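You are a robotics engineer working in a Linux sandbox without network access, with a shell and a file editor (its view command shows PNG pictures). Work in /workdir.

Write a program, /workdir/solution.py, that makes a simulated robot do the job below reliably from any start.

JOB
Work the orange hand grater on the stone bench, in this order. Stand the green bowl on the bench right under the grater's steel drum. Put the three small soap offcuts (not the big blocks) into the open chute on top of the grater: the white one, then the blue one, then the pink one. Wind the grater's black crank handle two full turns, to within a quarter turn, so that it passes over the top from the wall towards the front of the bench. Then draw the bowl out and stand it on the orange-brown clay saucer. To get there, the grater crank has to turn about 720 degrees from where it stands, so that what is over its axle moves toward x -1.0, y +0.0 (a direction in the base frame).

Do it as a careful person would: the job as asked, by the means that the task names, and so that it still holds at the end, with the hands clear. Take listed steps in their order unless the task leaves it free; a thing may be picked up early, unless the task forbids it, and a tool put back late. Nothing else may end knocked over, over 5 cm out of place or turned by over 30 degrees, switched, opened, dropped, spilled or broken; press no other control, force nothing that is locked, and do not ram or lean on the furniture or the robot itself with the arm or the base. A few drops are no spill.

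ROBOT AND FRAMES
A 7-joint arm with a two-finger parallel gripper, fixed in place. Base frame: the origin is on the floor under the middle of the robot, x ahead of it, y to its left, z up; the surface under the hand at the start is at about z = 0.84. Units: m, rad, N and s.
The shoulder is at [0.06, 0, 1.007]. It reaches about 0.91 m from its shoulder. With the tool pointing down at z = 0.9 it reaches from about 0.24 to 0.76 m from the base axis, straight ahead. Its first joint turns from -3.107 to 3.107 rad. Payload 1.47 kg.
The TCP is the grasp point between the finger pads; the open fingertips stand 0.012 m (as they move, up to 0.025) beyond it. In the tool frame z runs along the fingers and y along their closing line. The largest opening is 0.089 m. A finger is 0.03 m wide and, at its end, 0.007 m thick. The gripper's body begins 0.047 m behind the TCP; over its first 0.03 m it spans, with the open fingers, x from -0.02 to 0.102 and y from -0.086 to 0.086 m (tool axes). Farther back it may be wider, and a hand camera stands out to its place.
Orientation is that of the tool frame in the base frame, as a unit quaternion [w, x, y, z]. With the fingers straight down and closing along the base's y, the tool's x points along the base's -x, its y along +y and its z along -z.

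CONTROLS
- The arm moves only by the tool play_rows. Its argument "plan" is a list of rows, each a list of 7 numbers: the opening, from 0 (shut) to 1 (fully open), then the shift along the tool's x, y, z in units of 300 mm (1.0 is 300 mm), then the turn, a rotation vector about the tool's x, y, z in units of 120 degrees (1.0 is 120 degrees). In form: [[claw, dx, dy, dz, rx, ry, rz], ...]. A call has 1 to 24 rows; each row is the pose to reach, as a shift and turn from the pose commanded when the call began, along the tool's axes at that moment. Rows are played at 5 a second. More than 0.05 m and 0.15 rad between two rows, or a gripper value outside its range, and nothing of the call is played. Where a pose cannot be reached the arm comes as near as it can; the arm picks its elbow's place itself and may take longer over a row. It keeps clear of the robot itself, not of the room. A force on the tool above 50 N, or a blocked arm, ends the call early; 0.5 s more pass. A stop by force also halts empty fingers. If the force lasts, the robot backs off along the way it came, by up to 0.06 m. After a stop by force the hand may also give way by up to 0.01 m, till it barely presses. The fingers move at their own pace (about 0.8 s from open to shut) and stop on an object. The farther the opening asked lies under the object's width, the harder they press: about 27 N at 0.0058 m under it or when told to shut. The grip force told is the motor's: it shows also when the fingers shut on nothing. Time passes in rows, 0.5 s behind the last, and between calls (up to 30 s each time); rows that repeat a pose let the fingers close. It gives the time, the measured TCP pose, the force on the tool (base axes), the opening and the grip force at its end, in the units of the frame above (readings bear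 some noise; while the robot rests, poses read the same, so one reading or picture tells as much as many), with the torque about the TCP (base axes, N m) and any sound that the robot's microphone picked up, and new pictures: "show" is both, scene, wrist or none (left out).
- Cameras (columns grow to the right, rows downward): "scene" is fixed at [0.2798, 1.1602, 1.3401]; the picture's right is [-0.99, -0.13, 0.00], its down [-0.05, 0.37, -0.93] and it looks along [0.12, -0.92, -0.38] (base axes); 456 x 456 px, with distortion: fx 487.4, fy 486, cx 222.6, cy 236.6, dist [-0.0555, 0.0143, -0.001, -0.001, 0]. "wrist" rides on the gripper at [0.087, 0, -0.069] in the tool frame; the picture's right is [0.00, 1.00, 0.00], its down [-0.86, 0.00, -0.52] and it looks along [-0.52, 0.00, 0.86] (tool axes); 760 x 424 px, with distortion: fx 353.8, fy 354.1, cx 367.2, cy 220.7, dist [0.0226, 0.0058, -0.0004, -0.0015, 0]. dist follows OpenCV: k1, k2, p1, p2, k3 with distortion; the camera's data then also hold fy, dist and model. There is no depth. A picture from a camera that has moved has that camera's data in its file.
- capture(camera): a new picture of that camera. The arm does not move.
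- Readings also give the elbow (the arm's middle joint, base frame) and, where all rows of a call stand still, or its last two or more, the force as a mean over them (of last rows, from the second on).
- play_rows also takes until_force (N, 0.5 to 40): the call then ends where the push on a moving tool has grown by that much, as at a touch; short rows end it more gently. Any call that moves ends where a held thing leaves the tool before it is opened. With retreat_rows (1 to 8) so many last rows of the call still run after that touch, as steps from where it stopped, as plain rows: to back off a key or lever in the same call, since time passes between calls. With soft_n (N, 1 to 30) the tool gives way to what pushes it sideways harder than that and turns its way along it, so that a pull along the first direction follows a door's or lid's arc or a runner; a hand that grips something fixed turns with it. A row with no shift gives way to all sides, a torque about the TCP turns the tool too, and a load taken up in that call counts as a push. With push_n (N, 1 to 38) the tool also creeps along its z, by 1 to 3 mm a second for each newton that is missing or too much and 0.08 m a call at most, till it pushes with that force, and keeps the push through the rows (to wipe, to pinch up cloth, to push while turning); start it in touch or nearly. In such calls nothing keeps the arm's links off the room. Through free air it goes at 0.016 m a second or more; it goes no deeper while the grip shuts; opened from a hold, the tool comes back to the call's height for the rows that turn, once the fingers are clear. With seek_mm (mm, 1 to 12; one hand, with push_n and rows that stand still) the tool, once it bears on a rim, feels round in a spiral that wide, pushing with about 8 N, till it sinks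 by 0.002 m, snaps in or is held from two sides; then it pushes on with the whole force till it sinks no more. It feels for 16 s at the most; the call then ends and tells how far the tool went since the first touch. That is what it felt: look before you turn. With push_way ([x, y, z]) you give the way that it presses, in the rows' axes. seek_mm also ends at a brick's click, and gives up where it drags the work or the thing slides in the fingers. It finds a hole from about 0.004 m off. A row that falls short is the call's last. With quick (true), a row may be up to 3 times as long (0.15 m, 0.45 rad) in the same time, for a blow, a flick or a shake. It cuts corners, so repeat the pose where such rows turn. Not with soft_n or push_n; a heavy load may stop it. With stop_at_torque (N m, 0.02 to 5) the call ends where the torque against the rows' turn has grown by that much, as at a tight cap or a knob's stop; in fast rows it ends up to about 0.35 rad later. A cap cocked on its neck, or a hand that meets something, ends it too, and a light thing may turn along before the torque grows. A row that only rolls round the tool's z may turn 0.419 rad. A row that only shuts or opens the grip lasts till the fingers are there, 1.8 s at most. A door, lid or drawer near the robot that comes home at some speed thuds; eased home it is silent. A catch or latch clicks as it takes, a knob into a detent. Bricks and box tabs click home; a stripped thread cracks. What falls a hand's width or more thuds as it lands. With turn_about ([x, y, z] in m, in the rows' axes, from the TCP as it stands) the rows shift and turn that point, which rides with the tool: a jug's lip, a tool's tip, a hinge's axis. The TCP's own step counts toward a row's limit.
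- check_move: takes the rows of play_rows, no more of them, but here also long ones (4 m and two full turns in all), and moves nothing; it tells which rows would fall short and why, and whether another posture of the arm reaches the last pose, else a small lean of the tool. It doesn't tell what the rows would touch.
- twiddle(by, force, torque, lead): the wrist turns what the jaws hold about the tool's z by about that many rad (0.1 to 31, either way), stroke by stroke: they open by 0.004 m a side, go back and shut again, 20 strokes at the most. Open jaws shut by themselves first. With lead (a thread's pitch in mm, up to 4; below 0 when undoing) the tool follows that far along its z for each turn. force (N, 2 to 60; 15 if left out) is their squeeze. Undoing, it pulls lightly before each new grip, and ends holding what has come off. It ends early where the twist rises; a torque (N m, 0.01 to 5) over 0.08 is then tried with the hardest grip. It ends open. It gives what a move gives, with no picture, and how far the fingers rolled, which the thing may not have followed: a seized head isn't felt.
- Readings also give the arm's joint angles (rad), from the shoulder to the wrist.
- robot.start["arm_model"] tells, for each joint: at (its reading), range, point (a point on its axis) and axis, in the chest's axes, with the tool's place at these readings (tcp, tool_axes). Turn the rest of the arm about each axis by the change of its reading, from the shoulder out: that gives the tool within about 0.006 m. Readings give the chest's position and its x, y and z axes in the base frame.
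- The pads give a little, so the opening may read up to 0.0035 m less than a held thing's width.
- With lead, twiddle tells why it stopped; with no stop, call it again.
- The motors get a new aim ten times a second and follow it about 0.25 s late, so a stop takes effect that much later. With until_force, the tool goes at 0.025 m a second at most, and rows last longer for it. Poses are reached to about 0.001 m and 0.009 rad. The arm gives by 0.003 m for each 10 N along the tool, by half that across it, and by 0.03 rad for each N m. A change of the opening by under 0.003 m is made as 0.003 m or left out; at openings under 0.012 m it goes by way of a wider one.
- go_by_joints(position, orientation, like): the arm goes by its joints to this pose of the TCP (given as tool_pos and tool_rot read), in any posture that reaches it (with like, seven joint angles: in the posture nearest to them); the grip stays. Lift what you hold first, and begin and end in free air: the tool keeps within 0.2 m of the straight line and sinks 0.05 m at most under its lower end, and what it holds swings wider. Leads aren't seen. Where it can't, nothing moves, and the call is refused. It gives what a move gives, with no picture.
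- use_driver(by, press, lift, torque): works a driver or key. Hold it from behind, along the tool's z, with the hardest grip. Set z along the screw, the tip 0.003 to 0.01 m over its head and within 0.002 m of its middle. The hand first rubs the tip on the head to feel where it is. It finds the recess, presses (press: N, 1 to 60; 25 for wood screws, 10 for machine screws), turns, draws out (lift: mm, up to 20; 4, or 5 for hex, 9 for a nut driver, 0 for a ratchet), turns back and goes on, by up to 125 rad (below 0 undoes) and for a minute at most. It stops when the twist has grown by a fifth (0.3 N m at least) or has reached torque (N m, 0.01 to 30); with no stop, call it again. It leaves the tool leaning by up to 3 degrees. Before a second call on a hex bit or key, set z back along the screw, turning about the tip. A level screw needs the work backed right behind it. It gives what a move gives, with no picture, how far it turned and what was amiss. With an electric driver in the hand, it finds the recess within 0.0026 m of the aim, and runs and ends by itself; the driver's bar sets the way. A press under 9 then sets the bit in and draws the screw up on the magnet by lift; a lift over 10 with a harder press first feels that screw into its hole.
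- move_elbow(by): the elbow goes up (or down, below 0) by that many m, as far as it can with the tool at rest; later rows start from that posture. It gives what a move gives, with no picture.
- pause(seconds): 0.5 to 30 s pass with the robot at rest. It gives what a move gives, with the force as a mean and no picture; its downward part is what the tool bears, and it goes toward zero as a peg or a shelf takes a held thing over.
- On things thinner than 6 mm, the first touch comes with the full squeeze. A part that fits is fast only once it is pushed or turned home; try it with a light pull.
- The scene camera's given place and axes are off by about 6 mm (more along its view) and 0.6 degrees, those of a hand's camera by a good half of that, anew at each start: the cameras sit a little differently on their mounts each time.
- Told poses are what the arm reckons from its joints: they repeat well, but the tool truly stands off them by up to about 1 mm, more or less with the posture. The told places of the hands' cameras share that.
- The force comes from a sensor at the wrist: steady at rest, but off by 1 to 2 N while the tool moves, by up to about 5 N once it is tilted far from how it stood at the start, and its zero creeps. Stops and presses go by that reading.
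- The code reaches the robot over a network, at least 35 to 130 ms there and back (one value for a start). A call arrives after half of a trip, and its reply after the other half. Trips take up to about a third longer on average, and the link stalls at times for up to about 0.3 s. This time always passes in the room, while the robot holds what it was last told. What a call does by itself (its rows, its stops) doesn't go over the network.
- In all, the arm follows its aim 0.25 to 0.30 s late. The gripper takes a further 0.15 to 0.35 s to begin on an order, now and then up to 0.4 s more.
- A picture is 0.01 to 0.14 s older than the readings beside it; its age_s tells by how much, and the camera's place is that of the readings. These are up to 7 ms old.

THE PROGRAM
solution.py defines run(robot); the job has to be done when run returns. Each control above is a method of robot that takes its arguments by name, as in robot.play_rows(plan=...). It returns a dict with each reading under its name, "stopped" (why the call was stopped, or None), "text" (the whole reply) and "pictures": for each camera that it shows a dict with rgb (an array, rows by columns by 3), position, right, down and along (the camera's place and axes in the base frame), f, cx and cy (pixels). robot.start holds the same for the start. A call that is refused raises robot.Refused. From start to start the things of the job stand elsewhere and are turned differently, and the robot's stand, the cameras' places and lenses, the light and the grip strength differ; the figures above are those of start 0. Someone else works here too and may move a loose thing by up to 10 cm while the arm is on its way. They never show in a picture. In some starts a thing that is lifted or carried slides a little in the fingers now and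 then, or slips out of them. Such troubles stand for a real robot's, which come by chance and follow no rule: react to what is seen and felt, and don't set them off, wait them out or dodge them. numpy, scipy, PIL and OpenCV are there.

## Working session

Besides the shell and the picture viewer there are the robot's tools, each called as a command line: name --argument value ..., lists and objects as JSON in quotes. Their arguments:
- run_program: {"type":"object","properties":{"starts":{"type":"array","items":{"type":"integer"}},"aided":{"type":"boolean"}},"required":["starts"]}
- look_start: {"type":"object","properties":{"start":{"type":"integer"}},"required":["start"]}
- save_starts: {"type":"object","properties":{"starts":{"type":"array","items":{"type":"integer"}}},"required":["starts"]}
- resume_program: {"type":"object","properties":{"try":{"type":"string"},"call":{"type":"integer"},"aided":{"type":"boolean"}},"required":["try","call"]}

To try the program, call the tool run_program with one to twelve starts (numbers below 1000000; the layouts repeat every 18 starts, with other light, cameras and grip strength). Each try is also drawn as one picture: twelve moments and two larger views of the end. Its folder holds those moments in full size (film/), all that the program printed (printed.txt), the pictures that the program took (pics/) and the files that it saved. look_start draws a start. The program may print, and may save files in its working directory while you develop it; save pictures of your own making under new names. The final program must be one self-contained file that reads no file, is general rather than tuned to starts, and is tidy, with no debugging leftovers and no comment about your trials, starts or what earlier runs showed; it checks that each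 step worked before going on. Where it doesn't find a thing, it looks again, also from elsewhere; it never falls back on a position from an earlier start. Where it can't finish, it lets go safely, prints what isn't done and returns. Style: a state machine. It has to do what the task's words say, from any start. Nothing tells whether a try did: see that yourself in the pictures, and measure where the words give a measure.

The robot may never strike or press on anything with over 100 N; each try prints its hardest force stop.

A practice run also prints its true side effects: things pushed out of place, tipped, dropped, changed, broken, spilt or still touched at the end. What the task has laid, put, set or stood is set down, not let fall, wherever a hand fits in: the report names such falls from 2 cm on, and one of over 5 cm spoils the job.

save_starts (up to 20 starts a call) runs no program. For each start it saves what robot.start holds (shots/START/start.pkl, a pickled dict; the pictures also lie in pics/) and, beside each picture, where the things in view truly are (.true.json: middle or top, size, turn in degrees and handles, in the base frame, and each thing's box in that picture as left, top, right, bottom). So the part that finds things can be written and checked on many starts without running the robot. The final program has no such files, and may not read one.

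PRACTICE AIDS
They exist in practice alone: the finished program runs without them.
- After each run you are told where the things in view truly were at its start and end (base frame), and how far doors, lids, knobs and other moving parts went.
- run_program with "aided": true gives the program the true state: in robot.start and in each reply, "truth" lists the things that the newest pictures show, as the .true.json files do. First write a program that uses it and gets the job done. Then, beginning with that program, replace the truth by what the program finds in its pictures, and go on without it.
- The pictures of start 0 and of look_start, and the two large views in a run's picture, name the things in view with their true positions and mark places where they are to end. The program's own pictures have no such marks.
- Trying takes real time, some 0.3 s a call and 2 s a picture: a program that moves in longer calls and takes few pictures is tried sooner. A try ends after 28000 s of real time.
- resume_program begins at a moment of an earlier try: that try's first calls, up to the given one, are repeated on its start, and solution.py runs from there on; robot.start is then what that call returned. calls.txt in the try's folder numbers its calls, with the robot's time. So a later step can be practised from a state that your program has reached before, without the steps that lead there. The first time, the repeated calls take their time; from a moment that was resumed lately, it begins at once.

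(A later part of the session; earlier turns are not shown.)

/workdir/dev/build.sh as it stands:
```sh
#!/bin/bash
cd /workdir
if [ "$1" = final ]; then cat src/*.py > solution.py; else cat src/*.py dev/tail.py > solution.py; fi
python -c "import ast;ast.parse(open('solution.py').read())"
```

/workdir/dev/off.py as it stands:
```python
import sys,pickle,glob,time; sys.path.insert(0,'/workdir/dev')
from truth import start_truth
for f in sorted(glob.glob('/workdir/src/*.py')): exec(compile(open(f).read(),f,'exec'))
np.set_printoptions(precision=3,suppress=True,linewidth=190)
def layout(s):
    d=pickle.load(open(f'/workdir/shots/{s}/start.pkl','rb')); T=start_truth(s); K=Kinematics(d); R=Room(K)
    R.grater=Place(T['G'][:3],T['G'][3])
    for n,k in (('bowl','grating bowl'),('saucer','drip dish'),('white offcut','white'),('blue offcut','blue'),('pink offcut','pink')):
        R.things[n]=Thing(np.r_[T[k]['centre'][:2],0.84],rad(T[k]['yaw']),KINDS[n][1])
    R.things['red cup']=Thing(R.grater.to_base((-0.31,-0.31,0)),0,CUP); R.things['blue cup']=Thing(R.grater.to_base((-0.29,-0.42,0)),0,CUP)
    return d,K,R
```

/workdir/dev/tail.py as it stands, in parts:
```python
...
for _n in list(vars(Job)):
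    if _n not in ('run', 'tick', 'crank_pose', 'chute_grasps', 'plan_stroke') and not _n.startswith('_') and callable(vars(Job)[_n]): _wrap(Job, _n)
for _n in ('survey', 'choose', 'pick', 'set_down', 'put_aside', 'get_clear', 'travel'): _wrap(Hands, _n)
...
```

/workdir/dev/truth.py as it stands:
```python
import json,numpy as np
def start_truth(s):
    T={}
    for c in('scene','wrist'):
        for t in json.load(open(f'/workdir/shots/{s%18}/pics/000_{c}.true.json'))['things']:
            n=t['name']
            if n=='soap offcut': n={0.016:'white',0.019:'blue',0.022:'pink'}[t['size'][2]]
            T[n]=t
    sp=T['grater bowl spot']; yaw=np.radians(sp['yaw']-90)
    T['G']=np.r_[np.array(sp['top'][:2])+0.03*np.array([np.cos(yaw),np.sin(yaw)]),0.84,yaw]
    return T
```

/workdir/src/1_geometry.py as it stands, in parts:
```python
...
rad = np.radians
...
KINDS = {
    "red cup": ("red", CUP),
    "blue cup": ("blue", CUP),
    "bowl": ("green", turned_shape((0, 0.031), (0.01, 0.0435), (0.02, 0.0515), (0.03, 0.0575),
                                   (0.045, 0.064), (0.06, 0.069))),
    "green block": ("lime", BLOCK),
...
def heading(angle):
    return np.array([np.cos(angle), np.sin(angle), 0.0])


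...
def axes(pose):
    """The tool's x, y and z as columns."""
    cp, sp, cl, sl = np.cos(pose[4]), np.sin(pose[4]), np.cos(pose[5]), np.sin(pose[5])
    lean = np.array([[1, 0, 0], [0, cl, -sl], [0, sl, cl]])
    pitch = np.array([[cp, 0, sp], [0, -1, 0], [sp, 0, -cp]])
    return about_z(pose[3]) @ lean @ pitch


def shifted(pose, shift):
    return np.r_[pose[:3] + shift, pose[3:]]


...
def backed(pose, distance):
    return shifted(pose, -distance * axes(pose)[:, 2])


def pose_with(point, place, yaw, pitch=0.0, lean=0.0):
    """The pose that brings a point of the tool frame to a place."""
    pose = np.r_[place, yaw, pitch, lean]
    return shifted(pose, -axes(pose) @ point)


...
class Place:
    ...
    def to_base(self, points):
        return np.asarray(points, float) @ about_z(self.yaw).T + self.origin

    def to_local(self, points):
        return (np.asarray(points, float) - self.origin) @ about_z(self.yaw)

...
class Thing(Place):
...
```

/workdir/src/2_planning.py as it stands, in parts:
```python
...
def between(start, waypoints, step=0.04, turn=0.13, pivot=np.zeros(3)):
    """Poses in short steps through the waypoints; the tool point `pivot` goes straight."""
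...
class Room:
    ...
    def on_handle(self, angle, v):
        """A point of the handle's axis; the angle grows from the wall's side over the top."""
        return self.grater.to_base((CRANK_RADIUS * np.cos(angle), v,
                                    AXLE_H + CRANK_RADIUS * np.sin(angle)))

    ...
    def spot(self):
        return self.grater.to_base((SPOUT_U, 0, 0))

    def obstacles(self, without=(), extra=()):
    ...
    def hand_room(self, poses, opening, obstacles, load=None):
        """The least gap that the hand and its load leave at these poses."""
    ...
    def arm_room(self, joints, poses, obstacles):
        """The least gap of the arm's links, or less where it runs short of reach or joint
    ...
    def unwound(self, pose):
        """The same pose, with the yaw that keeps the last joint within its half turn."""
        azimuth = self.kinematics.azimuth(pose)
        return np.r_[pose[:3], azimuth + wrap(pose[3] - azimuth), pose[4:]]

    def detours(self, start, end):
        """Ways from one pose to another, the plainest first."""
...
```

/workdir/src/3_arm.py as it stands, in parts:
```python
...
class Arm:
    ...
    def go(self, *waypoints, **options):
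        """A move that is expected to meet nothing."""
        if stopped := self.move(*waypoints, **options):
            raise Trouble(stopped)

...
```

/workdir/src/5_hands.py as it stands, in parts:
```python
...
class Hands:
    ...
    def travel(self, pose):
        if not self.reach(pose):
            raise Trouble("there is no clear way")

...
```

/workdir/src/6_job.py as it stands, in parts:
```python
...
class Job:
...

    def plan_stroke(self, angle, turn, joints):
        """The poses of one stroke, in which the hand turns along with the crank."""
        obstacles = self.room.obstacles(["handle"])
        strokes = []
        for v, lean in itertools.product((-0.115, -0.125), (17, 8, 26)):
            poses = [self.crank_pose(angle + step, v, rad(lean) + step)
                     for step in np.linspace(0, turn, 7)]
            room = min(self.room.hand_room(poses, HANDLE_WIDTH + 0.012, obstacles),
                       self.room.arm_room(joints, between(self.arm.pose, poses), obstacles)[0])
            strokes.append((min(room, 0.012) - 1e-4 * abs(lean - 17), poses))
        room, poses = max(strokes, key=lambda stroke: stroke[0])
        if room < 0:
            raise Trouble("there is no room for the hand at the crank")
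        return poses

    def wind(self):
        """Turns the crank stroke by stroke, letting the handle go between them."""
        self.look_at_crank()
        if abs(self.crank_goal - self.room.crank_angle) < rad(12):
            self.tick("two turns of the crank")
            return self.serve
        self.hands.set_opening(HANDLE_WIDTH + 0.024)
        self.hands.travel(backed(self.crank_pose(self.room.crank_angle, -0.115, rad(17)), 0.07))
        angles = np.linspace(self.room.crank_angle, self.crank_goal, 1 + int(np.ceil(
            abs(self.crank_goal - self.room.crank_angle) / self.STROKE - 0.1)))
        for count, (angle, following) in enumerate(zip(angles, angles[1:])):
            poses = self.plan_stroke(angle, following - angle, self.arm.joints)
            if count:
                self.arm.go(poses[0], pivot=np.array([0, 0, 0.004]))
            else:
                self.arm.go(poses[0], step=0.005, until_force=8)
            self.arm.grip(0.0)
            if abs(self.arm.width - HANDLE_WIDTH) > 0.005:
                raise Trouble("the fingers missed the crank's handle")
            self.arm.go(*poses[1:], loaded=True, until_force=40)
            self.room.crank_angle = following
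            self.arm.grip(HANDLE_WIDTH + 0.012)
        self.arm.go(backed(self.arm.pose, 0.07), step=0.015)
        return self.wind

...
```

```bash
cd /workdir; cat > dev/t_crank.py <<'E'
exec(open('/workdir/dev/off.py').read())
d,K,R=layout(0)
R.things['bowl']=Thing(R.spot(),0,KINDS['bowl'][1])
g=R.grater
def gp(u,v,h,y,p,l): return R.unwound(np.r_[g.to_base((u,v,h)),g.yaw+rad(y),rad(p),rad(l)])
def loc(p): return np.r_[g.to_local(p[:3]),np.degrees([p[3]-g.yaw,p[4],p[5]]).round()]
def crank_pose(angle,v,lean): return R.unwound(pose_with((0,0,0.004),R.on_handle(angle,v),g.yaw-np.pi/2,rad(-20),lean))
ob=R.obstacles()
for name,start,q in (('low',gp(-0.176,-0.164,0.33,20,76,0),np.array([0.41,-1.05,-0.3,2.84,0.76,0.02,-1.03])),('steep',gp(-0.083,-0.1,0.403,0,43,0),np.array([-0.5,-0.52,0.5,2.,0.28,0.85,-0.06]))):
    end=backed(crank_pose(0,-0.115,rad(17)),0.07)
    print(name,loc(end),'hand',R.hand_room([end],0.05,ob),R.hand_room([crank_pose(0,-0.115,rad(17))],0.05,R.obstacles(['handle'])))
    for w in R.detours(start,end):
        print('  ',round(R.hand_room(between(start,w,0.02),0.05,ob),3),R.arm_room(q,between(start,w),ob))
E
python dev/t_crank.py
```

```text
low [  0.06   -0.14    0.266 -90.    -20.     17.   ] hand -0.010056279507224371 0.013885130525572446
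   -0.01 (np.float64(0.05028593693512903), array([-0.909,  0.545,  1.174,  1.378, -0.201,  1.188,  1.681]))
   -0.013 (np.float64(0.04555701003055534), array([-0.92 ,  0.56 ,  1.201,  1.379, -0.226,  1.19 ,  1.695]))
   -0.01 (np.float64(0.04555701003055534), array([-0.824,  0.463,  1.01 ,  1.385, -0.065,  1.174,  1.604]))
   -0.01 (np.float64(0.04555701003055534), array([-0.819,  0.459,  1.002,  1.385, -0.059,  1.173,  1.601]))
   -0.01 (np.float64(0.04795938200176465), array([-0.89 ,  0.522,  1.134,  1.381, -0.165,  1.182,  1.66 ]))
   -0.01 (np.float64(0.04849308817860468), array([-0.825,  0.463,  1.011,  1.385, -0.066,  1.174,  1.605]))
   -0.01 (np.float64(0.022807580811905696), array([-0.858,  0.49 ,  1.07 ,  1.384, -0.111,  1.176,  1.63 ]))
   -0.01 (np.float64(0.022807580811905696), array([-0.853,  0.486,  1.062,  1.384, -0.105,  1.176,  1.627]))
   -0.01 (np.float64(0.04607261298910194), array([-0.884,  0.516,  1.122,  1.382, -0.155,  1.181,  1.655]))
   -0.01 (np.float64(0.047582821078238025), array([-0.837,  0.473,  1.032,  1.384, -0.082,  1.175,  1.614]))
   -0.013 (np.float64(0.04555701003055534), array([-0.92 ,  0.56 ,  1.201,  1.379, -0.226,  1.19 ,  1.695]))
   -0.01 (np.float64(0.04555701003055534), array([-0.821,  0.461,  1.004,  1.385, -0.061,  1.174,  1.602]))
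   -0.01 (np.float64(0.04555701003055534), array([-0.819,  0.459,  1.002,  1.385, -0.059,  1.173,  1.601]))
   -0.01 (np.float64(0.048333574980377395), array([-0.885,  0.517,  1.124,  1.381, -0.157,  1.181,  1.656]))
   -0.01 (np.float64(0.04849308817860468), array([-0.819,  0.459,  1.   ,  1.385, -0.058,  1.173,  1.6  ]))
   -0.01 (np.float64(0.022807580811905696), array([-0.855,  0.487,  1.065,  1.384, -0.107,  1.176,  1.628]))
   -0.01 (np.float64(0.022807580811905696), array([-0.853,  0.486,  1.062,  1.384, -0.105,  1.176,  1.627]))
   -0.01 (np.float64(0.04645411964775001), array([-0.881,  0.513,  1.116,  1.382, -0.15 ,  1.18 ,  1.652]))
   -0.01 (np.float64(0.047582821078238025), array([-0.828,  0.466,  1.018,  1.384, -0.071,  1.174,  1.608]))
   -0.013 (np.float64(0.018626517167898034), array([-0.909,  0.545,  1.175,  1.38 , -0.201,  1.186,  1.681]))
   -0.01 (np.float64(0.05950891840889662), array([-0.786,  0.439,  0.947,  1.384, -0.022,  1.173,  1.58 ]))
   -0.01 (np.float64(0.05950891840889662), array([-0.786,  0.439,  0.947,  1.384, -0.022,  1.173,  1.58 ]))
   -0.01 (np.float64(0.049418518994644195), array([-0.871,  0.503,  1.097,  1.382, -0.134,  1.179,  1.643]))
   -0.01 (np.float64(0.04895089153787911), array([-0.801,  0.448,  0.97 ,  1.384, -0.038,  1.173,  1.589]))
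   -0.01 (np.float64(0.03944099306817034), array([-0.841,  0.476,  1.04 ,  1.384, -0.088,  1.175,  1.617]))
   -0.01 (np.float64(0.03944099306817034), array([-0.841,  0.476,  1.04 ,  1.384, -0.088,  1.175,  1.617]))
   -0.01 (np.float64(0.0475599480680273), array([-0.869,  0.501,  1.093,  1.382, -0.13 ,  1.179,  1.641]))
   -0.01 (np.float64(0.048044882538853785), array([-0.82 ,  0.461,  1.004,  1.384, -0.061,  1.174,  1.602]))
   -0.039 (-1.0, array([-0.327,  0.441,  0.936,  0.613, -0.62 ,  1.923,  1.094]))
   -0.01 (np.float64(0.05856176625698013), array([-0.696,  0.395,  0.809,  1.384,  0.063,  1.174,  1.532]))
   -0.01 (np.float64(0.05856176625698013), array([-0.696,  0.395,  0.809,  1.384,  0.063,  1.174,  1.532]))
   -0.01 (np.float64(0.05196073667028017), array([-0.832,  0.47 ,  1.025,  1.383, -0.077,  1.175,  1.611]))
   -0.01 (np.float64(0.05021328195071578), array([-0.767,  0.428,  0.917,  1.384, -0.002,  1.173,  1.569]))
   -0.01 (np.float64(0.050905161767520725), array([-0.765,  0.427,  0.913,  1.384,  0.001,  1.173,  1.567]))
   -0.01 (np.float64(0.050905161767520725), array([-0.765,  0.427,  0.913,  1.384,  0.001,  1.173,  1.567]))
   -0.01 (np.float64(0.05014916289254691), array([-0.828,  0.467,  1.018,  1.383, -0.072,  1.175,  1.608]))
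   -0.01 (np.float64(0.049318805371239706), array([-0.793,  0.443,  0.957,  1.384, -0.029,  1.173,  1.584]))
steep [  0.06   -0.14    0.266 -90.    -20.     17.   ] hand -0.010056279507224371 0.013885130525572446
   -0.01 (np.float64(0.06258961786961253), array([-0.759,  0.424,  0.904,  1.384,  0.006,  1.173,  1.564]))
   -0.019 (-1.0, array([-0.28 ,  0.559,  0.88 ,  0.605, -0.506,  1.903,  1.211]))
   -0.01 (np.float64(0.0651735480617873), array([-0.725,  0.407,  0.851,  1.384,  0.039,  1.173,  1.545]))
   -0.01 (np.float64(0.06542987832494138), array([-0.709,  0.401,  0.828,  1.384,  0.052,  1.174,  1.538]))
   -0.01 (np.float64(0.06531438554347199), array([-0.712,  0.402,  0.832,  1.383,  0.05 ,  1.174,  1.539]))
   -0.01 (np.float64(0.06490056498453087), array([-0.737,  0.412,  0.869,  1.384,  0.028,  1.173,  1.551]))
   -0.01 (np.float64(0.06444871830180929), array([-0.755,  0.421,  0.897,  1.384,  0.011,  1.173,  1.561]))
   -0.01 (np.float64(0.06481641977568972), array([-0.738,  0.413,  0.872,  1.384,  0.027,  1.173,  1.552]))
   -0.01 (np.float64(0.06532156557681021), array([-0.712,  0.402,  0.832,  1.384,  0.05 ,  1.174,  1.539]))
   -0.01 (np.float64(0.06481136951296526), array([-0.74 ,  0.414,  0.873,  1.384,  0.026,  1.173,  1.553]))
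   -0.019 (-1.0, array([-0.28 ,  0.559,  0.88 ,  0.605, -0.506,  1.903,  1.211]))
   -0.01 (np.float64(0.06518032494375478), array([-0.724,  0.407,  0.849,  1.384,  0.04 ,  1.173,  1.545]))
   -0.01 (np.float64(0.06542987832494138), array([-0.709,  0.401,  0.828,  1.384,  0.052,  1.174,  1.538]))
   -0.01 (np.float64(0.06535372941534465), array([-0.71 ,  0.401,  0.829,  1.383,  0.051,  1.174,  1.538]))
   -0.01 (np.float64(0.06504014271610989), array([-0.73 ,  0.409,  0.859,  1.384,  0.034,  1.173,  1.548]))
   -0.01 (np.float64(0.06450915848752978), array([-0.752,  0.42 ,  0.892,  1.384,  0.014,  1.173,  1.56 ]))
   -0.01 (np.float64(0.06481641977568972), array([-0.738,  0.413,  0.872,  1.384,  0.027,  1.173,  1.552]))
   -0.01 (np.float64(0.06536079511434553), array([-0.71 ,  0.401,  0.829,  1.384,  0.051,  1.174,  1.538]))
   -0.01 (np.float64(0.06504057220569001), array([-0.729,  0.409,  0.857,  1.384,  0.035,  1.173,  1.548]))
   -0.019 (-1.0, array([-0.28 ,  0.559,  0.88 ,  0.605, -0.506,  1.903,  1.211]))
   -0.01 (np.float64(0.06535503463000744), array([-0.713,  0.402,  0.834,  1.384,  0.049,  1.173,  1.54 ]))
   -0.01 (np.float64(0.06542987832494138), array([-0.709,  0.401,  0.828,  1.384,  0.052,  1.174,  1.538]))
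   -0.01 (np.float64(0.0654193610179393), array([-0.707,  0.4  ,  0.825,  1.383,  0.054,  1.174,  1.537]))
   -0.01 (np.float64(0.06542433129432043), array([-0.71 ,  0.401,  0.829,  1.384,  0.052,  1.174,  1.538]))
   -0.01 (np.float64(0.06466088926378452), array([-0.745,  0.417,  0.882,  1.384,  0.02 ,  1.173,  1.556]))
   -0.01 (np.float64(0.06481641977568972), array([-0.738,  0.413,  0.872,  1.384,  0.027,  1.173,  1.552]))
   -0.01 (np.float64(0.06543241875306036), array([-0.707,  0.4  ,  0.824,  1.384,  0.054,  1.174,  1.537]))
   -0.01 (np.float64(0.06543473454597212), array([-0.71 ,  0.401,  0.829,  1.384,  0.052,  1.173,  1.538]))
   -0.04 (-1.0, array([-0.252,  0.429,  0.909,  0.632, -0.627,  1.908,  0.893]))
   -0.01 (np.float64(0.06575258485421562), array([-0.693,  0.394,  0.803,  1.384,  0.066,  1.174,  1.53 ]))
   -0.01 (np.float64(0.06575258485421562), array([-0.693,  0.394,  0.803,  1.384,  0.066,  1.174,  1.53 ]))
   -0.01 (np.float64(0.06558926145347696), array([-0.699,  0.397,  0.813,  1.383,  0.061,  1.174,  1.533]))
   -0.01 (np.float64(0.06556566831713592), array([-0.702,  0.398,  0.817,  1.384,  0.059,  1.174,  1.534]))
   -0.01 (np.float64(0.06526822546406738), array([-0.717,  0.404,  0.839,  1.384,  0.046,  1.173,  1.541]))
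   -0.01 (np.float64(0.06526822546406738), array([-0.717,  0.404,  0.839,  1.384,  0.046,  1.173,  1.541]))
   -0.01 (np.float64(0.06572561117910156), array([-0.692,  0.394,  0.803,  1.383,  0.066,  1.174,  1.53 ]))
   -0.01 (np.float64(0.06575175479296722), array([-0.693,  0.394,  0.804,  1.384,  0.066,  1.174,  1.53 ]))
```

```bash
cd /workdir; cat > dev/t_crank.py <<'E'
exec(open('/workdir/dev/off.py').read())
d,K,R=layout(0)
R.things['bowl']=Thing(R.spot(),0,KINDS['bowl'][1])
g=R.grater
def gp(u,v,h,y,p,l): return R.unwound(np.r_[g.to_base((u,v,h)),g.yaw+rad(y),rad(p),rad(l)])
def loc(p): return np.r_[g.to_local(p[:3]),np.degrees([p[3]-g.yaw,p[4],p[5]]).round()]
def crank_pose(angle,v,lean): return R.unwound(pose_with((0,0,0.004),R.on_handle(angle,v),g.yaw-np.pi/2,rad(-20),lean))
for a in range(0,360,30):
    R.crank_angle=rad(a); ob=R.obstacles()
    out=[]
    for lean in (17,35,53):
      for v in (-0.115,-0.125):
        p=crank_pose(rad(a),v,rad(lean))
        way=np.cos(rad(lean))*np.array([0,0,1.])-np.sin(rad(lean))*heading(g.yaw)
        e=shifted(p,0.055*way)
        out.append((R.hand_room(between(e,[p],0.005),0.05,R.obstacles(['handle'])),R.hand_room([e],0.05,ob)))
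    print(a,np.array(out).ravel())
E
python dev/t_crank.py
```

```text
0 [0.014 0.014 0.004 0.004 0.014 0.014 0.004 0.004 0.014 0.014 0.004 0.004]
30 [0.011 0.011 0.001 0.001 0.014 0.014 0.004 0.004 0.014 0.016 0.004 0.006]
60 [0.014 0.025 0.004 0.02  0.014 0.028 0.004 0.023 0.014 0.028 0.004 0.028]
90 [0.017 0.025 0.008 0.025 0.023 0.028 0.015 0.028 0.03  0.028 0.023 0.028]
120 [0.037 0.025 0.038 0.025 0.037 0.028 0.04  0.028 0.037 0.028 0.041 0.028]
150 [0.032 0.025 0.038 0.025 0.037 0.028 0.044 0.028 0.037 0.028 0.047 0.028]
180 [0.033 0.025 0.039 0.025 0.034 0.028 0.04  0.028 0.038 0.028 0.043 0.028]
210 [0.027 0.025 0.035 0.025 0.029 0.028 0.036 0.028 0.029 0.028 0.036 0.028]
240 [0.017 0.017 0.027 0.025 0.022 0.027 0.031 0.028 0.027 0.028 0.034 0.028]
270 [0.011 0.017 0.018 0.018 0.017 0.017 0.027 0.027 0.018 0.019 0.028 0.028]
300 [0.013 0.014 0.004 0.004 0.01  0.019 0.01  0.01  0.017 0.016 0.026 0.026]
330 [0.014 0.014 0.004 0.004 0.014 0.014 0.004 0.004 0.01  0.016 0.005 0.006]
```

```bash
cd /workdir; python - <<'E'
p='src/6_job.py'; s=open(p).read()
s=s.replace('''    def plan_stroke(self, angle, turn, joints):''','''    def off_crank(self, pose):
        """Where the fingers are clear of the handle, straight away from its axis."""
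        along = heading(self.room.grater.yaw + np.pi / 2)
        way = -np.cross(along, np.cross(axes(pose)[:, 2], along))
        return shifted(pose, 0.055 * way / np.linalg.norm(way))

    def plan_stroke(self, angle, turn, joints):''')
s=s.replace('''self.hands.travel(backed(self.crank_pose(self.room.crank_angle, -0.115, rad(17)), 0.07))''','''self.hands.travel(self.off_crank(self.crank_pose(self.room.crank_angle, -0.115, rad(17))))''')
s=s.replace('''self.arm.go(backed(self.arm.pose, 0.07), step=0.015)
        return self.wind''','''self.arm.go(self.off_crank(self.arm.pose), step=0.015)
        return self.wind''')
open(p,'w').write(s)
p='dev/tail.py'; s=open(p).read()
s=s.replace("'crank_pose', ","'crank_pose', 'off_crank', ")
open(p,'w').write(s)
E
dev/build.sh
```

```text
(no output)
```

run_program --starts '[0]' --aided true

```text
start 0: the program ran to its end; ended at 1681 s after 768 calls; force stops 0; side effects: none; picture: runs/009_start0/film.png
truly, at the start (base frame, m): grating bowl middle [0.352, 0.266, 0.87], turned -150.0 degrees; grater bowl spot top [0.596, 0.17, 0.84], turned 90.0 degrees; soap offcut middle [0.518, 0.536, 0.848], turned 177.0 degrees; soap offcut middle [0.315, -0.026, 0.849], turned -140.0 degrees; soap offcut middle [0.578, -0.052, 0.851], turned -5.0 degrees; grater crank middle [0.63, 0.162, 1.04], turned to -0.0 degrees (shut 0.0, open 360.0); drip dish middle [0.363, 0.538, 0.847], turned 167.0 degrees; doser gate lever middle [0.609, -0.115, 1.092], turned to -0.0 degrees (shut 0.0, open 60.0); doser lever middle [0.693, -0.232, 1.203], turned to -0.0 degrees (shut 0.0, open 46.0); powder pot middle [0.316, -0.14, 0.88], turned 90.0 degrees
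truly, at the end (base frame, m): grating bowl middle [0.598, 0.173, 0.87], turned -146.0 degrees; grater bowl spot top [0.596, 0.17, 0.84], turned 90.0 degrees; soap offcut middle [0.615, 0.136, 1.096], turned 0.0 degrees; soap offcut middle [0.616, 0.171, 1.098], turned 0.0 degrees; grater crank middle [0.63, 0.162, 1.04], turned to 722.5 degrees (shut 0.0, open 360.0); drip dish middle [0.363, 0.538, 0.847], turned 167.0 degrees; doser gate lever middle [0.609, -0.115, 1.092], turned to -0.0 degrees (shut 0.0, open 60.0); right soap bench drawer middle [0.419, 0.29, 0.725], slid to 0.0 (shut 0.0, open 0.321); powder pot middle [0.316, -0.14, 0.88], turned 90.0 degrees; soap press lever middle [0.756, 0.49, 1.12], turned to -0.0 degrees (shut 0.0, open 82.0)
truly, parts that move: grater crank turns from 0 (shut) to 360 (open) degrees: -0 at the start, -0.1 to 722.5 on the way, 722.5 at the end; doser gate lever turns from 0 (shut) to 60 (open) degrees: -0 at the start, -0 to -0 on the way, -0 at the end; doser lever turns from 0 (shut) to 46 (open) degrees: -0 at the start, -0 to -0 on the way, -0 at the end; soap press lever turns from 0 (shut) to 82 (open) degrees: -0 at the start, -0 to -0 on the way, -0 at the end; melter valve turns from 0 (shut) to 90 (open) degrees: 0 at the start, 0 to 0 on the way, 0 at the end; right soap bench drawer slides from 0 (shut) to 321 (open) mm: 0 at the start, 0 to 0 on the way, 0 at the end
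serve: the bowl isn't where it was seen
serve: the bowl isn't where it was seen
serve: the bowl isn't where it was seen
serve: the bowl isn't where it was seen
serve: the bowl isn't where it was seen
serve: the bowl isn't where it was seen
serve: the bowl isn't where it was seen
Not done: the bowl onto the saucer
```

```bash
cd /workdir; grep -n "== wind\|== serve" runs/009_start0/log.txt | head; awk '/== wind/{f=1} f' runs/009_start0/log.txt | cut -c1-200 | sed 's/ q\[[^]]*\]//' | head -150
```

```text
244:== wind
339:== wind
349:== serve
454:== serve
578:== serve
696:== serve
817:== serve
938:== serve
1065:== serve
== wind
== look_at_crank
#133 t290 n8 [-0.082 -0.1    0.404  0.    43.    -0.   ] w0.0890 F[0.3 0.4 1.7]   
#134 capture wrist bowl[-0.03   0.003  0.03 ]t0 white[0.008 0.037 0.255]t9 blue[ 0.008 -0.035  0.256]t9 pink[-0.005  0.001  0.259]t9 saucer[-0.268  0.366  0.007]t0 crank -0.1
#135 move_elbow {'by': 0.15} [ 0.693 -0.466 -0.365  1.983 -0.476  0.908  0.471] None
#136 t294 n8 [-0.176 -0.164  0.333 20.    76.    -0.   ] w0.0890 F[ 0.2 -0.1  1.8]   
#137 capture wrist bowl[-0.03   0.003  0.03 ]t0 white[0.008 0.037 0.255]t9 blue[ 0.008 -0.035  0.256]t9 pink[-0.005  0.001  0.259]t9 saucer[-0.268  0.366  0.007]t0 crank -0.1
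== read_crank
   crank 1.0
#138 t296 n2 [-0.176 -0.164  0.333 20.    76.    -0.   ] w0.0496 F[0.4 0.4 1.5]   
== travel
#139 move_elbow {'by': 0.15} [ 0.175 -0.993 -0.105  2.761  1.262  0.202 -1.4  ] None
#140 t304 n20 [ -0.017  -0.131   0.282 -54.     12.     11.   ] w0.0496 F[-0.2  0.6  0.8]   
#141 t307 n10 [  0.063  -0.118   0.258 -90.    -20.     17.   ] w0.0496 F[-0.3  0.7  0.3]   
#142 t310 n11 [  0.079  -0.116   0.205 -90.    -20.     17.   ] w0.0496 F[-0.3  0.4  0.2] 8  
#143 t312 n2 [  0.078  -0.116   0.205 -90.    -20.     17.   ] w0.0262 F[-1.8  0.3 -0.1]   
#144 t314 n6 [  0.061  -0.116   0.25  -90.    -21.     53.   ] w0.0262 F[-1.9  1.1 -2.7] 40  
#145 t316 n2 [  0.061  -0.116   0.25  -90.    -21.     53.   ] w0.0381 F[0.2 0.3 1.1]   
#146 t318 n6 [  0.062  -0.116   0.253 -90.    -20.     17.   ] w0.0381 F[0.2 1.5 0.4]   
#147 t320 n2 [  0.063  -0.117   0.253 -90.    -20.     17.   ] w0.0262 F[1.9 1.1 0.8]   
#148 t323 n6 [  0.022  -0.117   0.28  -90.    -21.     54.   ] w0.0262 F[7.2 1.3 3.2] 40  
#149 t325 n2 [  0.022  -0.117   0.28  -90.    -21.     54.   ] w0.0381 F[0.2 0.7 1.3]   
#150 t327 n6 [  0.021  -0.117   0.278 -90.    -20.     16.   ] w0.0381 F[0.6 0.6 0.5]   
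#151 t328 n2 [  0.022  -0.117   0.282 -90.    -20.     17.   ] w0.0262 F[3.7 0.7 3.8]   
#152 t331 n6 [ -0.028  -0.117   0.281 -90.    -19.     53.   ] w0.0262 F[ 3.4 -0.3  3.7] 40  
#153 t333 n2 [ -0.028  -0.117   0.281 -90.    -19.     53.   ] w0.0381 F[0.6 0.7 0.8]   
#154 t335 n6 [ -0.029  -0.115   0.277 -90.    -20.     17.   ] w0.0381 F[ 0.2  0.9 -0.2]   
#155 t337 n2 [ -0.028  -0.115   0.278 -90.    -20.     17.   ] w0.0262 F[1.9 0.9 2.7]   
#156 t339 n6 [ -0.067  -0.115   0.249 -90.    -20.     54.   ] w0.0262 F[5.6 3.3 1.6] 40  
#157 t341 n2 [ -0.067  -0.115   0.249 -90.    -20.     54.   ] w0.0381 F[0.6 0.2 0.6]   
#158 t343 n5 [ -0.068  -0.117   0.249 -90.    -20.     16.   ] w0.0381 F[-0.1  0.3  0. ]   
#159 t344 n2 [ -0.067  -0.117   0.249 -90.    -20.     16.   ] w0.0262 F[2.  0.5 0.7]   
#160 t347 n6 [ -0.082  -0.117   0.203 -90.    -20.     54.   ] w0.0262 F[1.  0.5 3.8] 40  
#161 t348 n2 [ -0.082  -0.117   0.201 -90.    -20.     53.   ] w0.0381 F[ 0.4 -0.1  1.1]   
#162 t350 n5 [ -0.082  -0.116   0.203 -90.    -20.     17.   ] w0.0381 F[-0.7  0.8  0.3]   
#163 t352 n2 [ -0.081  -0.117   0.203 -90.    -20.     17.   ] w0.0262 F[2.6 0.1 0. ]   
#164 t354 n6 [ -0.067  -0.116   0.156 -89.    -19.     54.   ] w0.0262 F[-1.4  1.8  5. ] 40  
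#165 t356 n2 [ -0.067  -0.116   0.156 -89.    -19.     54.   ] w0.0381 F[0.9 0.1 1. ]   
#166 t358 n6 [ -0.065  -0.117   0.155 -90.    -20.     16.   ] w0.0381 F[0.1 0.1 0.2]   
#167 t360 n2 [ -0.066  -0.117   0.155 -90.    -20.     16.   ] w0.0262 F[0.4 0.4 0.7]   
#168 t362 n6 [ -0.029  -0.116   0.126 -90.    -20.     53.   ] w0.0262 F[-3.1 -0.5  3.1] 40  
#169 t364 n2 [ -0.028  -0.116   0.126 -90.    -20.     53.   ] w0.0381 F[0.3 0.3 0.8]   
#170 t366 n5 [ -0.025  -0.116   0.126 -90.    -20.     17.   ] w0.0381 F[0.2 0.3 0.1]   
#171 t368 n2 [ -0.026  -0.116   0.125 -90.    -20.     16.   ] w0.0262 F[-3.4  0.3 -0.1]   
#172 t370 n6 [  0.023  -0.116   0.124 -90.    -20.     53.   ] w0.0262 F[-1.9  3.6 -4. ] 40  
#173 t372 n2 [  0.023  -0.117   0.124 -90.    -20.     54.   ] w0.0381 F[0.2 0.4 1. ]   
#174 t374 n5 [  0.024  -0.126   0.13  -89.    -20.     16.   ] w0.0381 F[ 0.   0.3 -0.4]   
#175 t376 n2 [  0.024  -0.127   0.129 -89.    -20.     16.   ] w0.0269 F[-0.2  0.2 -0.6]   
#176 t378 n7 [  0.06   -0.126   0.155 -90.    -20.     53.   ] w0.0272 F[-4.8  1.4  1. ] 40  
#177 t380 n2 [  0.06   -0.126   0.155 -90.    -20.     53.   ] w0.0378 F[0.2 0.5 0.7]   
#178 t382 n5 [  0.066  -0.117   0.158 -90.    -20.     17.   ] w0.0378 F[ 0.2 -0.1  0.4]   
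#179 t383 n2 [  0.065  -0.117   0.158 -90.    -20.     17.   ] w0.0262 F[-4.1 -0.1  0. ]   
#180 t386 n6 [  0.077  -0.117   0.202 -89.    -20.     53.   ] w0.0262 F[ 5.7 -0.8 -0.4] 40  
#181 t388 n2 [  0.077  -0.117   0.202 -89.    -20.     53.   ] w0.0381 F[0.6 0.1 0.4]   
#182 t389 n5 [  0.078  -0.116   0.205 -90.    -20.     17.   ] w0.0381 F[-0.5  0.6  1.1]   
#183 t391 n2 [  0.078  -0.116   0.204 -90.    -20.     17.   ] w0.0262 F[1.2 0.4 1. ]   
#184 t393 n6 [  0.062  -0.116   0.249 -90.    -20.     53.   ] w0.0262 F[ 1.9  0.7 -4.2] 40  
#185 t396 n2 [  0.062  -0.116   0.249 -90.    -20.     53.   ] w0.0381 F[0.2 0.5 0.7]   
#186 t397 n5 [  0.062  -0.119   0.253 -90.    -20.     17.   ] w0.0381 F[ 0.5  0.4 -0.7]   
#187 t399 n2 [  0.063  -0.118   0.253 -90.    -20.     17.   ] w0.0262 F[ 2.9 -0.8  1.4]   
#188 t402 n6 [  0.023  -0.118   0.279 -90.    -20.     53.   ] w0.0262 F[ 7.  -1.9  2.4] 40  
#189 t404 n2 [  0.023  -0.118   0.279 -90.    -20.     53.   ] w0.0381 F[0.5 0.5 1.1]   
#190 t406 n5 [  0.021  -0.114   0.279 -90.    -20.     17.   ] w0.0384 F[ 1.3 -0.3  0.6]   
#191 t408 n2 [  0.023  -0.113   0.282 -90.    -20.     17.   ] w0.0262 F[5.1 0.4 3.2]   
#192 t410 n6 [ -0.027  -0.114   0.28  -89.    -19.     54.   ] w0.0262 F[5.3 2.  3.4] 40  
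#193 t413 n2 [ -0.027  -0.115   0.281 -90.    -20.     53.   ] w0.0378 F[-0.1 -0.1  0.9]   
#194 t414 n5 [ -0.027  -0.118   0.278 -90.    -20.     17.   ] w0.0378 F[0.5 0.6 0.6]   
#195 t416 n2 [ -0.027  -0.118   0.278 -90.    -20.     17.   ] w0.0262 F[2.4 0.6 1.4]   
#196 t419 n6 [ -0.067  -0.118   0.249 -90.    -20.     53.   ] w0.0262 F[ 5.1 -2.2  1.7] 40  
#197 t421 n2 [ -0.067  -0.118   0.249 -90.    -20.     53.   ] w0.0381 F[0.2 0.4 0.6]   
#198 t422 n5 [ -0.068  -0.115   0.25  -90.    -20.     17.   ] w0.0381 F[0.3 0.5 0.2]   
#199 t424 n2 [ -0.067  -0.115   0.25  -90.    -20.     17.   ] w0.0262 F[ 1.3  0.7 -0.3]   
#200 t427 n6 [ -0.083  -0.115   0.205 -90.    -20.     53.   ] w0.0262 F[2.3 4.6 4.5] 40  
#201 t429 n2 [ -0.083  -0.115   0.205 -90.    -20.     53.   ] w0.0381 F[0.4 0.1 0.9]   
#202 t431 n5 [ -0.082  -0.118   0.2   -90.    -20.     17.   ] w0.0381 F[-0.1  0.4 -0.6]   
#203 t432 n2 [ -0.079  -0.118   0.201 -90.    -20.     17.   ] w0.0262 F[5.5 0.8 0. ]   
#204 t435 n6 [ -0.067  -0.117   0.158 -89.    -20.     53.   ] w0.0262 F[ 0.5 -2.6  4.3] 40  
#205 t437 n2 [ -0.067  -0.117   0.157 -89.    -19.     53.   ] w0.0381 F[0.5 0.1 1.3]   
#206 t438 n5 [ -0.066  -0.115   0.154 -91.    -20.     17.   ] w0.0381 F[ 0.8  0.3 -0.3]   
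#207 t440 n2 [ -0.067  -0.116   0.153 -91.    -21.     17.   ] w0.0262 F[-2.6  0.  -0.6]   
#208 t443 n6 [ -0.029  -0.115   0.124 -89.    -19.     53.   ] w0.0269 F[-4.9  1.7  0.7] 40  
#209 t445 n2 [ -0.029  -0.115   0.124 -89.    -19.     53.   ] w0.0381 F[0.2 0.4 0.3]   
#210 t446 n5 [ -0.026  -0.117   0.126 -90.    -20.     17.   ] w0.0390 F[-5.3  1.4 -3.4]   
#211 t448 n2 [ -0.027  -0.117   0.123 -91.    -20.     17.   ] w0.0262 F[-5.1  1.   0.2]   
#212 t450 n6 [  0.023  -0.116   0.122 -91.    -21.     53.   ] w0.0262 F[-0.9  1.  -9.8] 40  
#213 t453 n2 [  0.024  -0.116   0.122 -91.    -21.     54.   ] w0.0381 F[-0.3  0.5  1. ]   
#214 t455 n6 [  0.024  -0.127   0.135 -90.    -20.     16.   ] w0.0381 F[0.7 0.5 0. ]   
#215 t456 n2 [  0.023  -0.128   0.135 -90.    -20.     16.   ] w0.0272 F[-3.2 -0.2 -0.3]   
#216 t459 n6 [  0.057  -0.127   0.159 -90.    -19.     53.   ] w0.0272 F[-14.   -0.8   7.8] 40  
#217 t461 n2 [  0.057  -0.127   0.159 -90.    -19.     53.   ] w0.0378 F[0.1 0.4 0.9]   
#218 t463 n5 [  0.068  -0.116   0.152 -90.    -20.     17.   ] w0.0378 F[ 0.   0.2 -0.1]   
#219 t464 n2 [  0.066  -0.116   0.152 -90.    -20.     17.   ] w0.0262 F[-4.2  0.4 -0.3]   
#220 t467 n6 [  0.082  -0.116   0.202 -90.    -20.     53.   ] w0.0262 F[11.1  1.9 -1.7] 40  
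#221 t469 n2 [  0.082  -0.116   0.202 -90.    -20.     53.   ] w0.0381 F[0.  0.5 0.8]   
#222 t470 n4 [  0.033  -0.117   0.235 -90.    -20.     53.   ] w0.0381 F[0.  0.1 0.3]   
== wind
== look_at_crank
#223 t475 n20 [ -0.05   -0.104   0.356 -25.     25.     15.   ] w0.0381 F[0.5 0.6 0.8]   
#224 t478 n8 [-0.082 -0.1    0.403 -0.    43.    -0.   ] w0.0381 F[ 0.  -0.1  1.2]   
#225 t479 n2 [-0.082 -0.1    0.403 -0.    43.    -0.   ] w0.0890 F[-0.1  0.1  1.1]   
#226 capture wrist bowl[-0.03   0.003  0.03 ]t0 white[-0.013  0.035  0.254]t11 blue[-0.013 -0.034  0.256]t11 pink[-0.012  0.001  0.258]t11 saucer[-0.268  0.366  0.007]t0 crank 722.5
#227 t482 n8 [-0.176 -0.165  0.332 20.    76.    -0.   ] w0.0890 F[-0.2 -0.9  1.6]   
#228 capture wrist bowl[-0.03   0.003  0.03 ]t0 white[-0.013  0.035  0.254]t11 blue[-0.013 -0.034  0.256]t11 pink[-0.012  0.001  0.258]t11 saucer[-0.268  0.366  0.007]t0 crank 722.5
== read_crank
   crank 723.0
== serve
== pick_bowl
== pick bowl
== choose
   visit [ -0.102   0.002   0.064  90.      0.    -19.   ] open 0.027 door [-0.162  0.002  0.084] 0.1s
#229 t484 n2 [-0.175 -0.165  0.332 20.    76.    -0.   ] w0.0272 F[0.4 0.2 1.5]   
== travel
#230 t489 n20 [ -0.136  -0.018   0.173  81.     10.    -17.   ] w0.0272 F[ 0.5 -0.1  0.5]   
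#231 t490 n3 [ -0.131   0.002   0.149  90.     -0.    -19.   ] w0.0272 F[-0.6  0.2  0.7]   
#232 capture wrist bowl[-0.03   0.003  0.03 ]t0 white[-0.013  0.035  0.254]t11 blue[-0.013 -0.034  0.256]t11 pink[-0.012  0.001  0.258]t11 saucer[-0.268  0.366  0.007]t0 crank 722.5
== survey
#233 t495 n19 [-0.233  0.     0.437 -0.    25.     0.   ] w0.0272 F[0.2 0.1 0.8]   
#234 t497 n2 [-0.234 -0.     0.438 -0.    25.     0.   ] w0.0883 F[-0.1  0.7  0.8]   
#235 capture wrist bowl[-0.03   0.003  0.03 ]t0 white[-0.013  0.035  0.254]t11 blue[-0.013 -0.034  0.256]t11 pink[-0.012  0.001  0.258]t11 saucer[-0.268  0.366  0.007]t0 crank 722.5
   see saucer [-0.263  0.364  0.   ] yaw -2 s1.00 h0.013 err 5.7
#236 t500 n8 [-0.283  0.256  0.301 25.    43.     0.   ] w0.0883 F[-0.4  0.3  0.8]   
#237 capture wrist bowl[-0.03   0.003  0.03 ]t0 white[-0.013  0.035  0.254]t11 blue[-0.013 -0.034  0.256]t11 pink[-0.012  0.001  0.258]t11 saucer[-0.268  0.366  0.007]t0 crank 722.5
   see saucer [-0.265  0.367  0.   ] yaw 1 s1.00 h0.013 err 2.6
#238 t505 n13 [ -0.256  -0.256   0.348 -10.     39.     -0.   ] w0.0883 F[ 0.  -0.3  0.8]   
#239 capture wrist bowl[-0.03   0.003  0.03 ]t0 white[-0.013  0.035  0.254]t11 blue[-0.013 -0.034  0.256]t11 pink[-0.012  0.001  0.258]t11 saucer[-0.268  0.366  0.007]t0 crank 722.5
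#240 t509 n10 [-0.22   0.002  0.164 -0.    73.    -0.   ] w0.0883 F[ 0.5 -0.3  2.4]   
#241 capture wrist bowl[-0.03   0.003  0.03 ]t0 white[-0.013  0.035  0.254]t11 blue[-0.013 -0.034  0.256]t11 pink[-0.012  0.001  0.258]t11 saucer[-0.268  0.366  0.007]t0 crank 722.5
   see bowl [-0.029  0.003  0.   ] yaw -3 s0.74 h0.06 err 0.9
== choose
   visit [ -0.1     0.003   0.064  90.      0.    -19.   ] open 0.027 door [-0.16   0.003  0.084] 0.2s
#242 t512 n2 [-0.22   0.001  0.165 -0.    73.    -0.   ] w0.0269 F[ 0.7 -0.2  2.6]   
== travel
#243 t517 n21 [ -0.18    0.002   0.157  73.     14.    -15.   ] w0.0269 F[-0.1  0.5  0.9]   
#244 t519 n5 [ -0.129   0.003   0.149  90.     -0.    -19.   ] w0.0269 F[0.2 0.1 0.6]   
#245 capture wrist bowl[-0.03   0.003  0.03 ]t0 white[-0.013  0.035  0.254]t11 blue[-0.013 -0.034  0.256]t11 pink[-0.012  0.001  0.258]t11 saucer[-0.268  0.366  0.007]t0 crank 722.5
== survey
#246 move_elbow {'by': 0.15} [ 1.272 -0.295 -0.789  2.281 -0.499  0.834 -0.792] None
#247 t525 n19 [-0.234  0.     0.438 -0.    25.    -0.   ] w0.0269 F[0.1 0.4 0.7]   
#248 t527 n2 [-0.233 -0.     0.438 -0.    25.    -0.   ] w0.0890 F[0.3 0.2 0.5]   
#249 capture wrist bowl[-0.03   0.003  0.03 ]t0 white[-0.013  0.035  0.254]t11 blue[-0.013 -0.034  0.256]t11 pink[-0.012  0.001  0.258]t11 saucer[-0.268  0.366  0.007]t0 crank 722.5
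   see saucer [-0.262  0.364  0.   ] yaw -1 s1.00 h0.013 err 6.5
#250 t531 n8 [-0.283  0.256  0.301 25.    43.     0.   ] w0.0890 F[0.2 0.6 0.5]   
#251 capture wrist bowl[-0.03   0.003  0.03 ]t0 white[-0.013  0.035  0.254]t11 blue[-0.013 -0.034  0.256]t11 pink[-0.012  0.001  0.258]t11 saucer[-0.268  0.366  0.007]t0 crank 722.5
   see saucer [-0.264  0.366  0.   ] yaw 3 s1.00 h0.013 err 3.3
#252 t536 n13 [ -0.255  -0.253   0.348 -10.     39.      0.   ] w0.0890 F[0.  0.2 1.3]   
#253 capture wrist bowl[-0.03   0.003  0.03 ]t0 white[-0.013  0.035  0.254]t11 blue[-0.013 -0.034  0.256]t11 pink[-0.012  0.001  0.258]t11 saucer[-0.268  0.366  0.007]t0 crank 722.5
#254 move_elbow {'by': 0.15} [ 0.07  -1.042 -0.185  2.438 -0.251  1.059  0.141] None
#255 t543 n10 [-0.22  -0.002  0.163 -0.    73.    -0.   ] w0.0890 F[ 0.8 -0.1  2.1]   
#256 capture wrist bowl[-0.03   0.003  0.03 ]t0 white[-0.013  0.035  0.254]t11 blue[-0.013 -0.034  0.256]t11 pink[-0.012  0.001  0.258]t11 saucer[-0.268  0.366  0.007]t0 crank 722.5
#257 t546 n6 [ -0.181   0.206   0.188 -25.     66.     -0.   ] w0.0890 F[ 0.  -0.3  3. ]   
```

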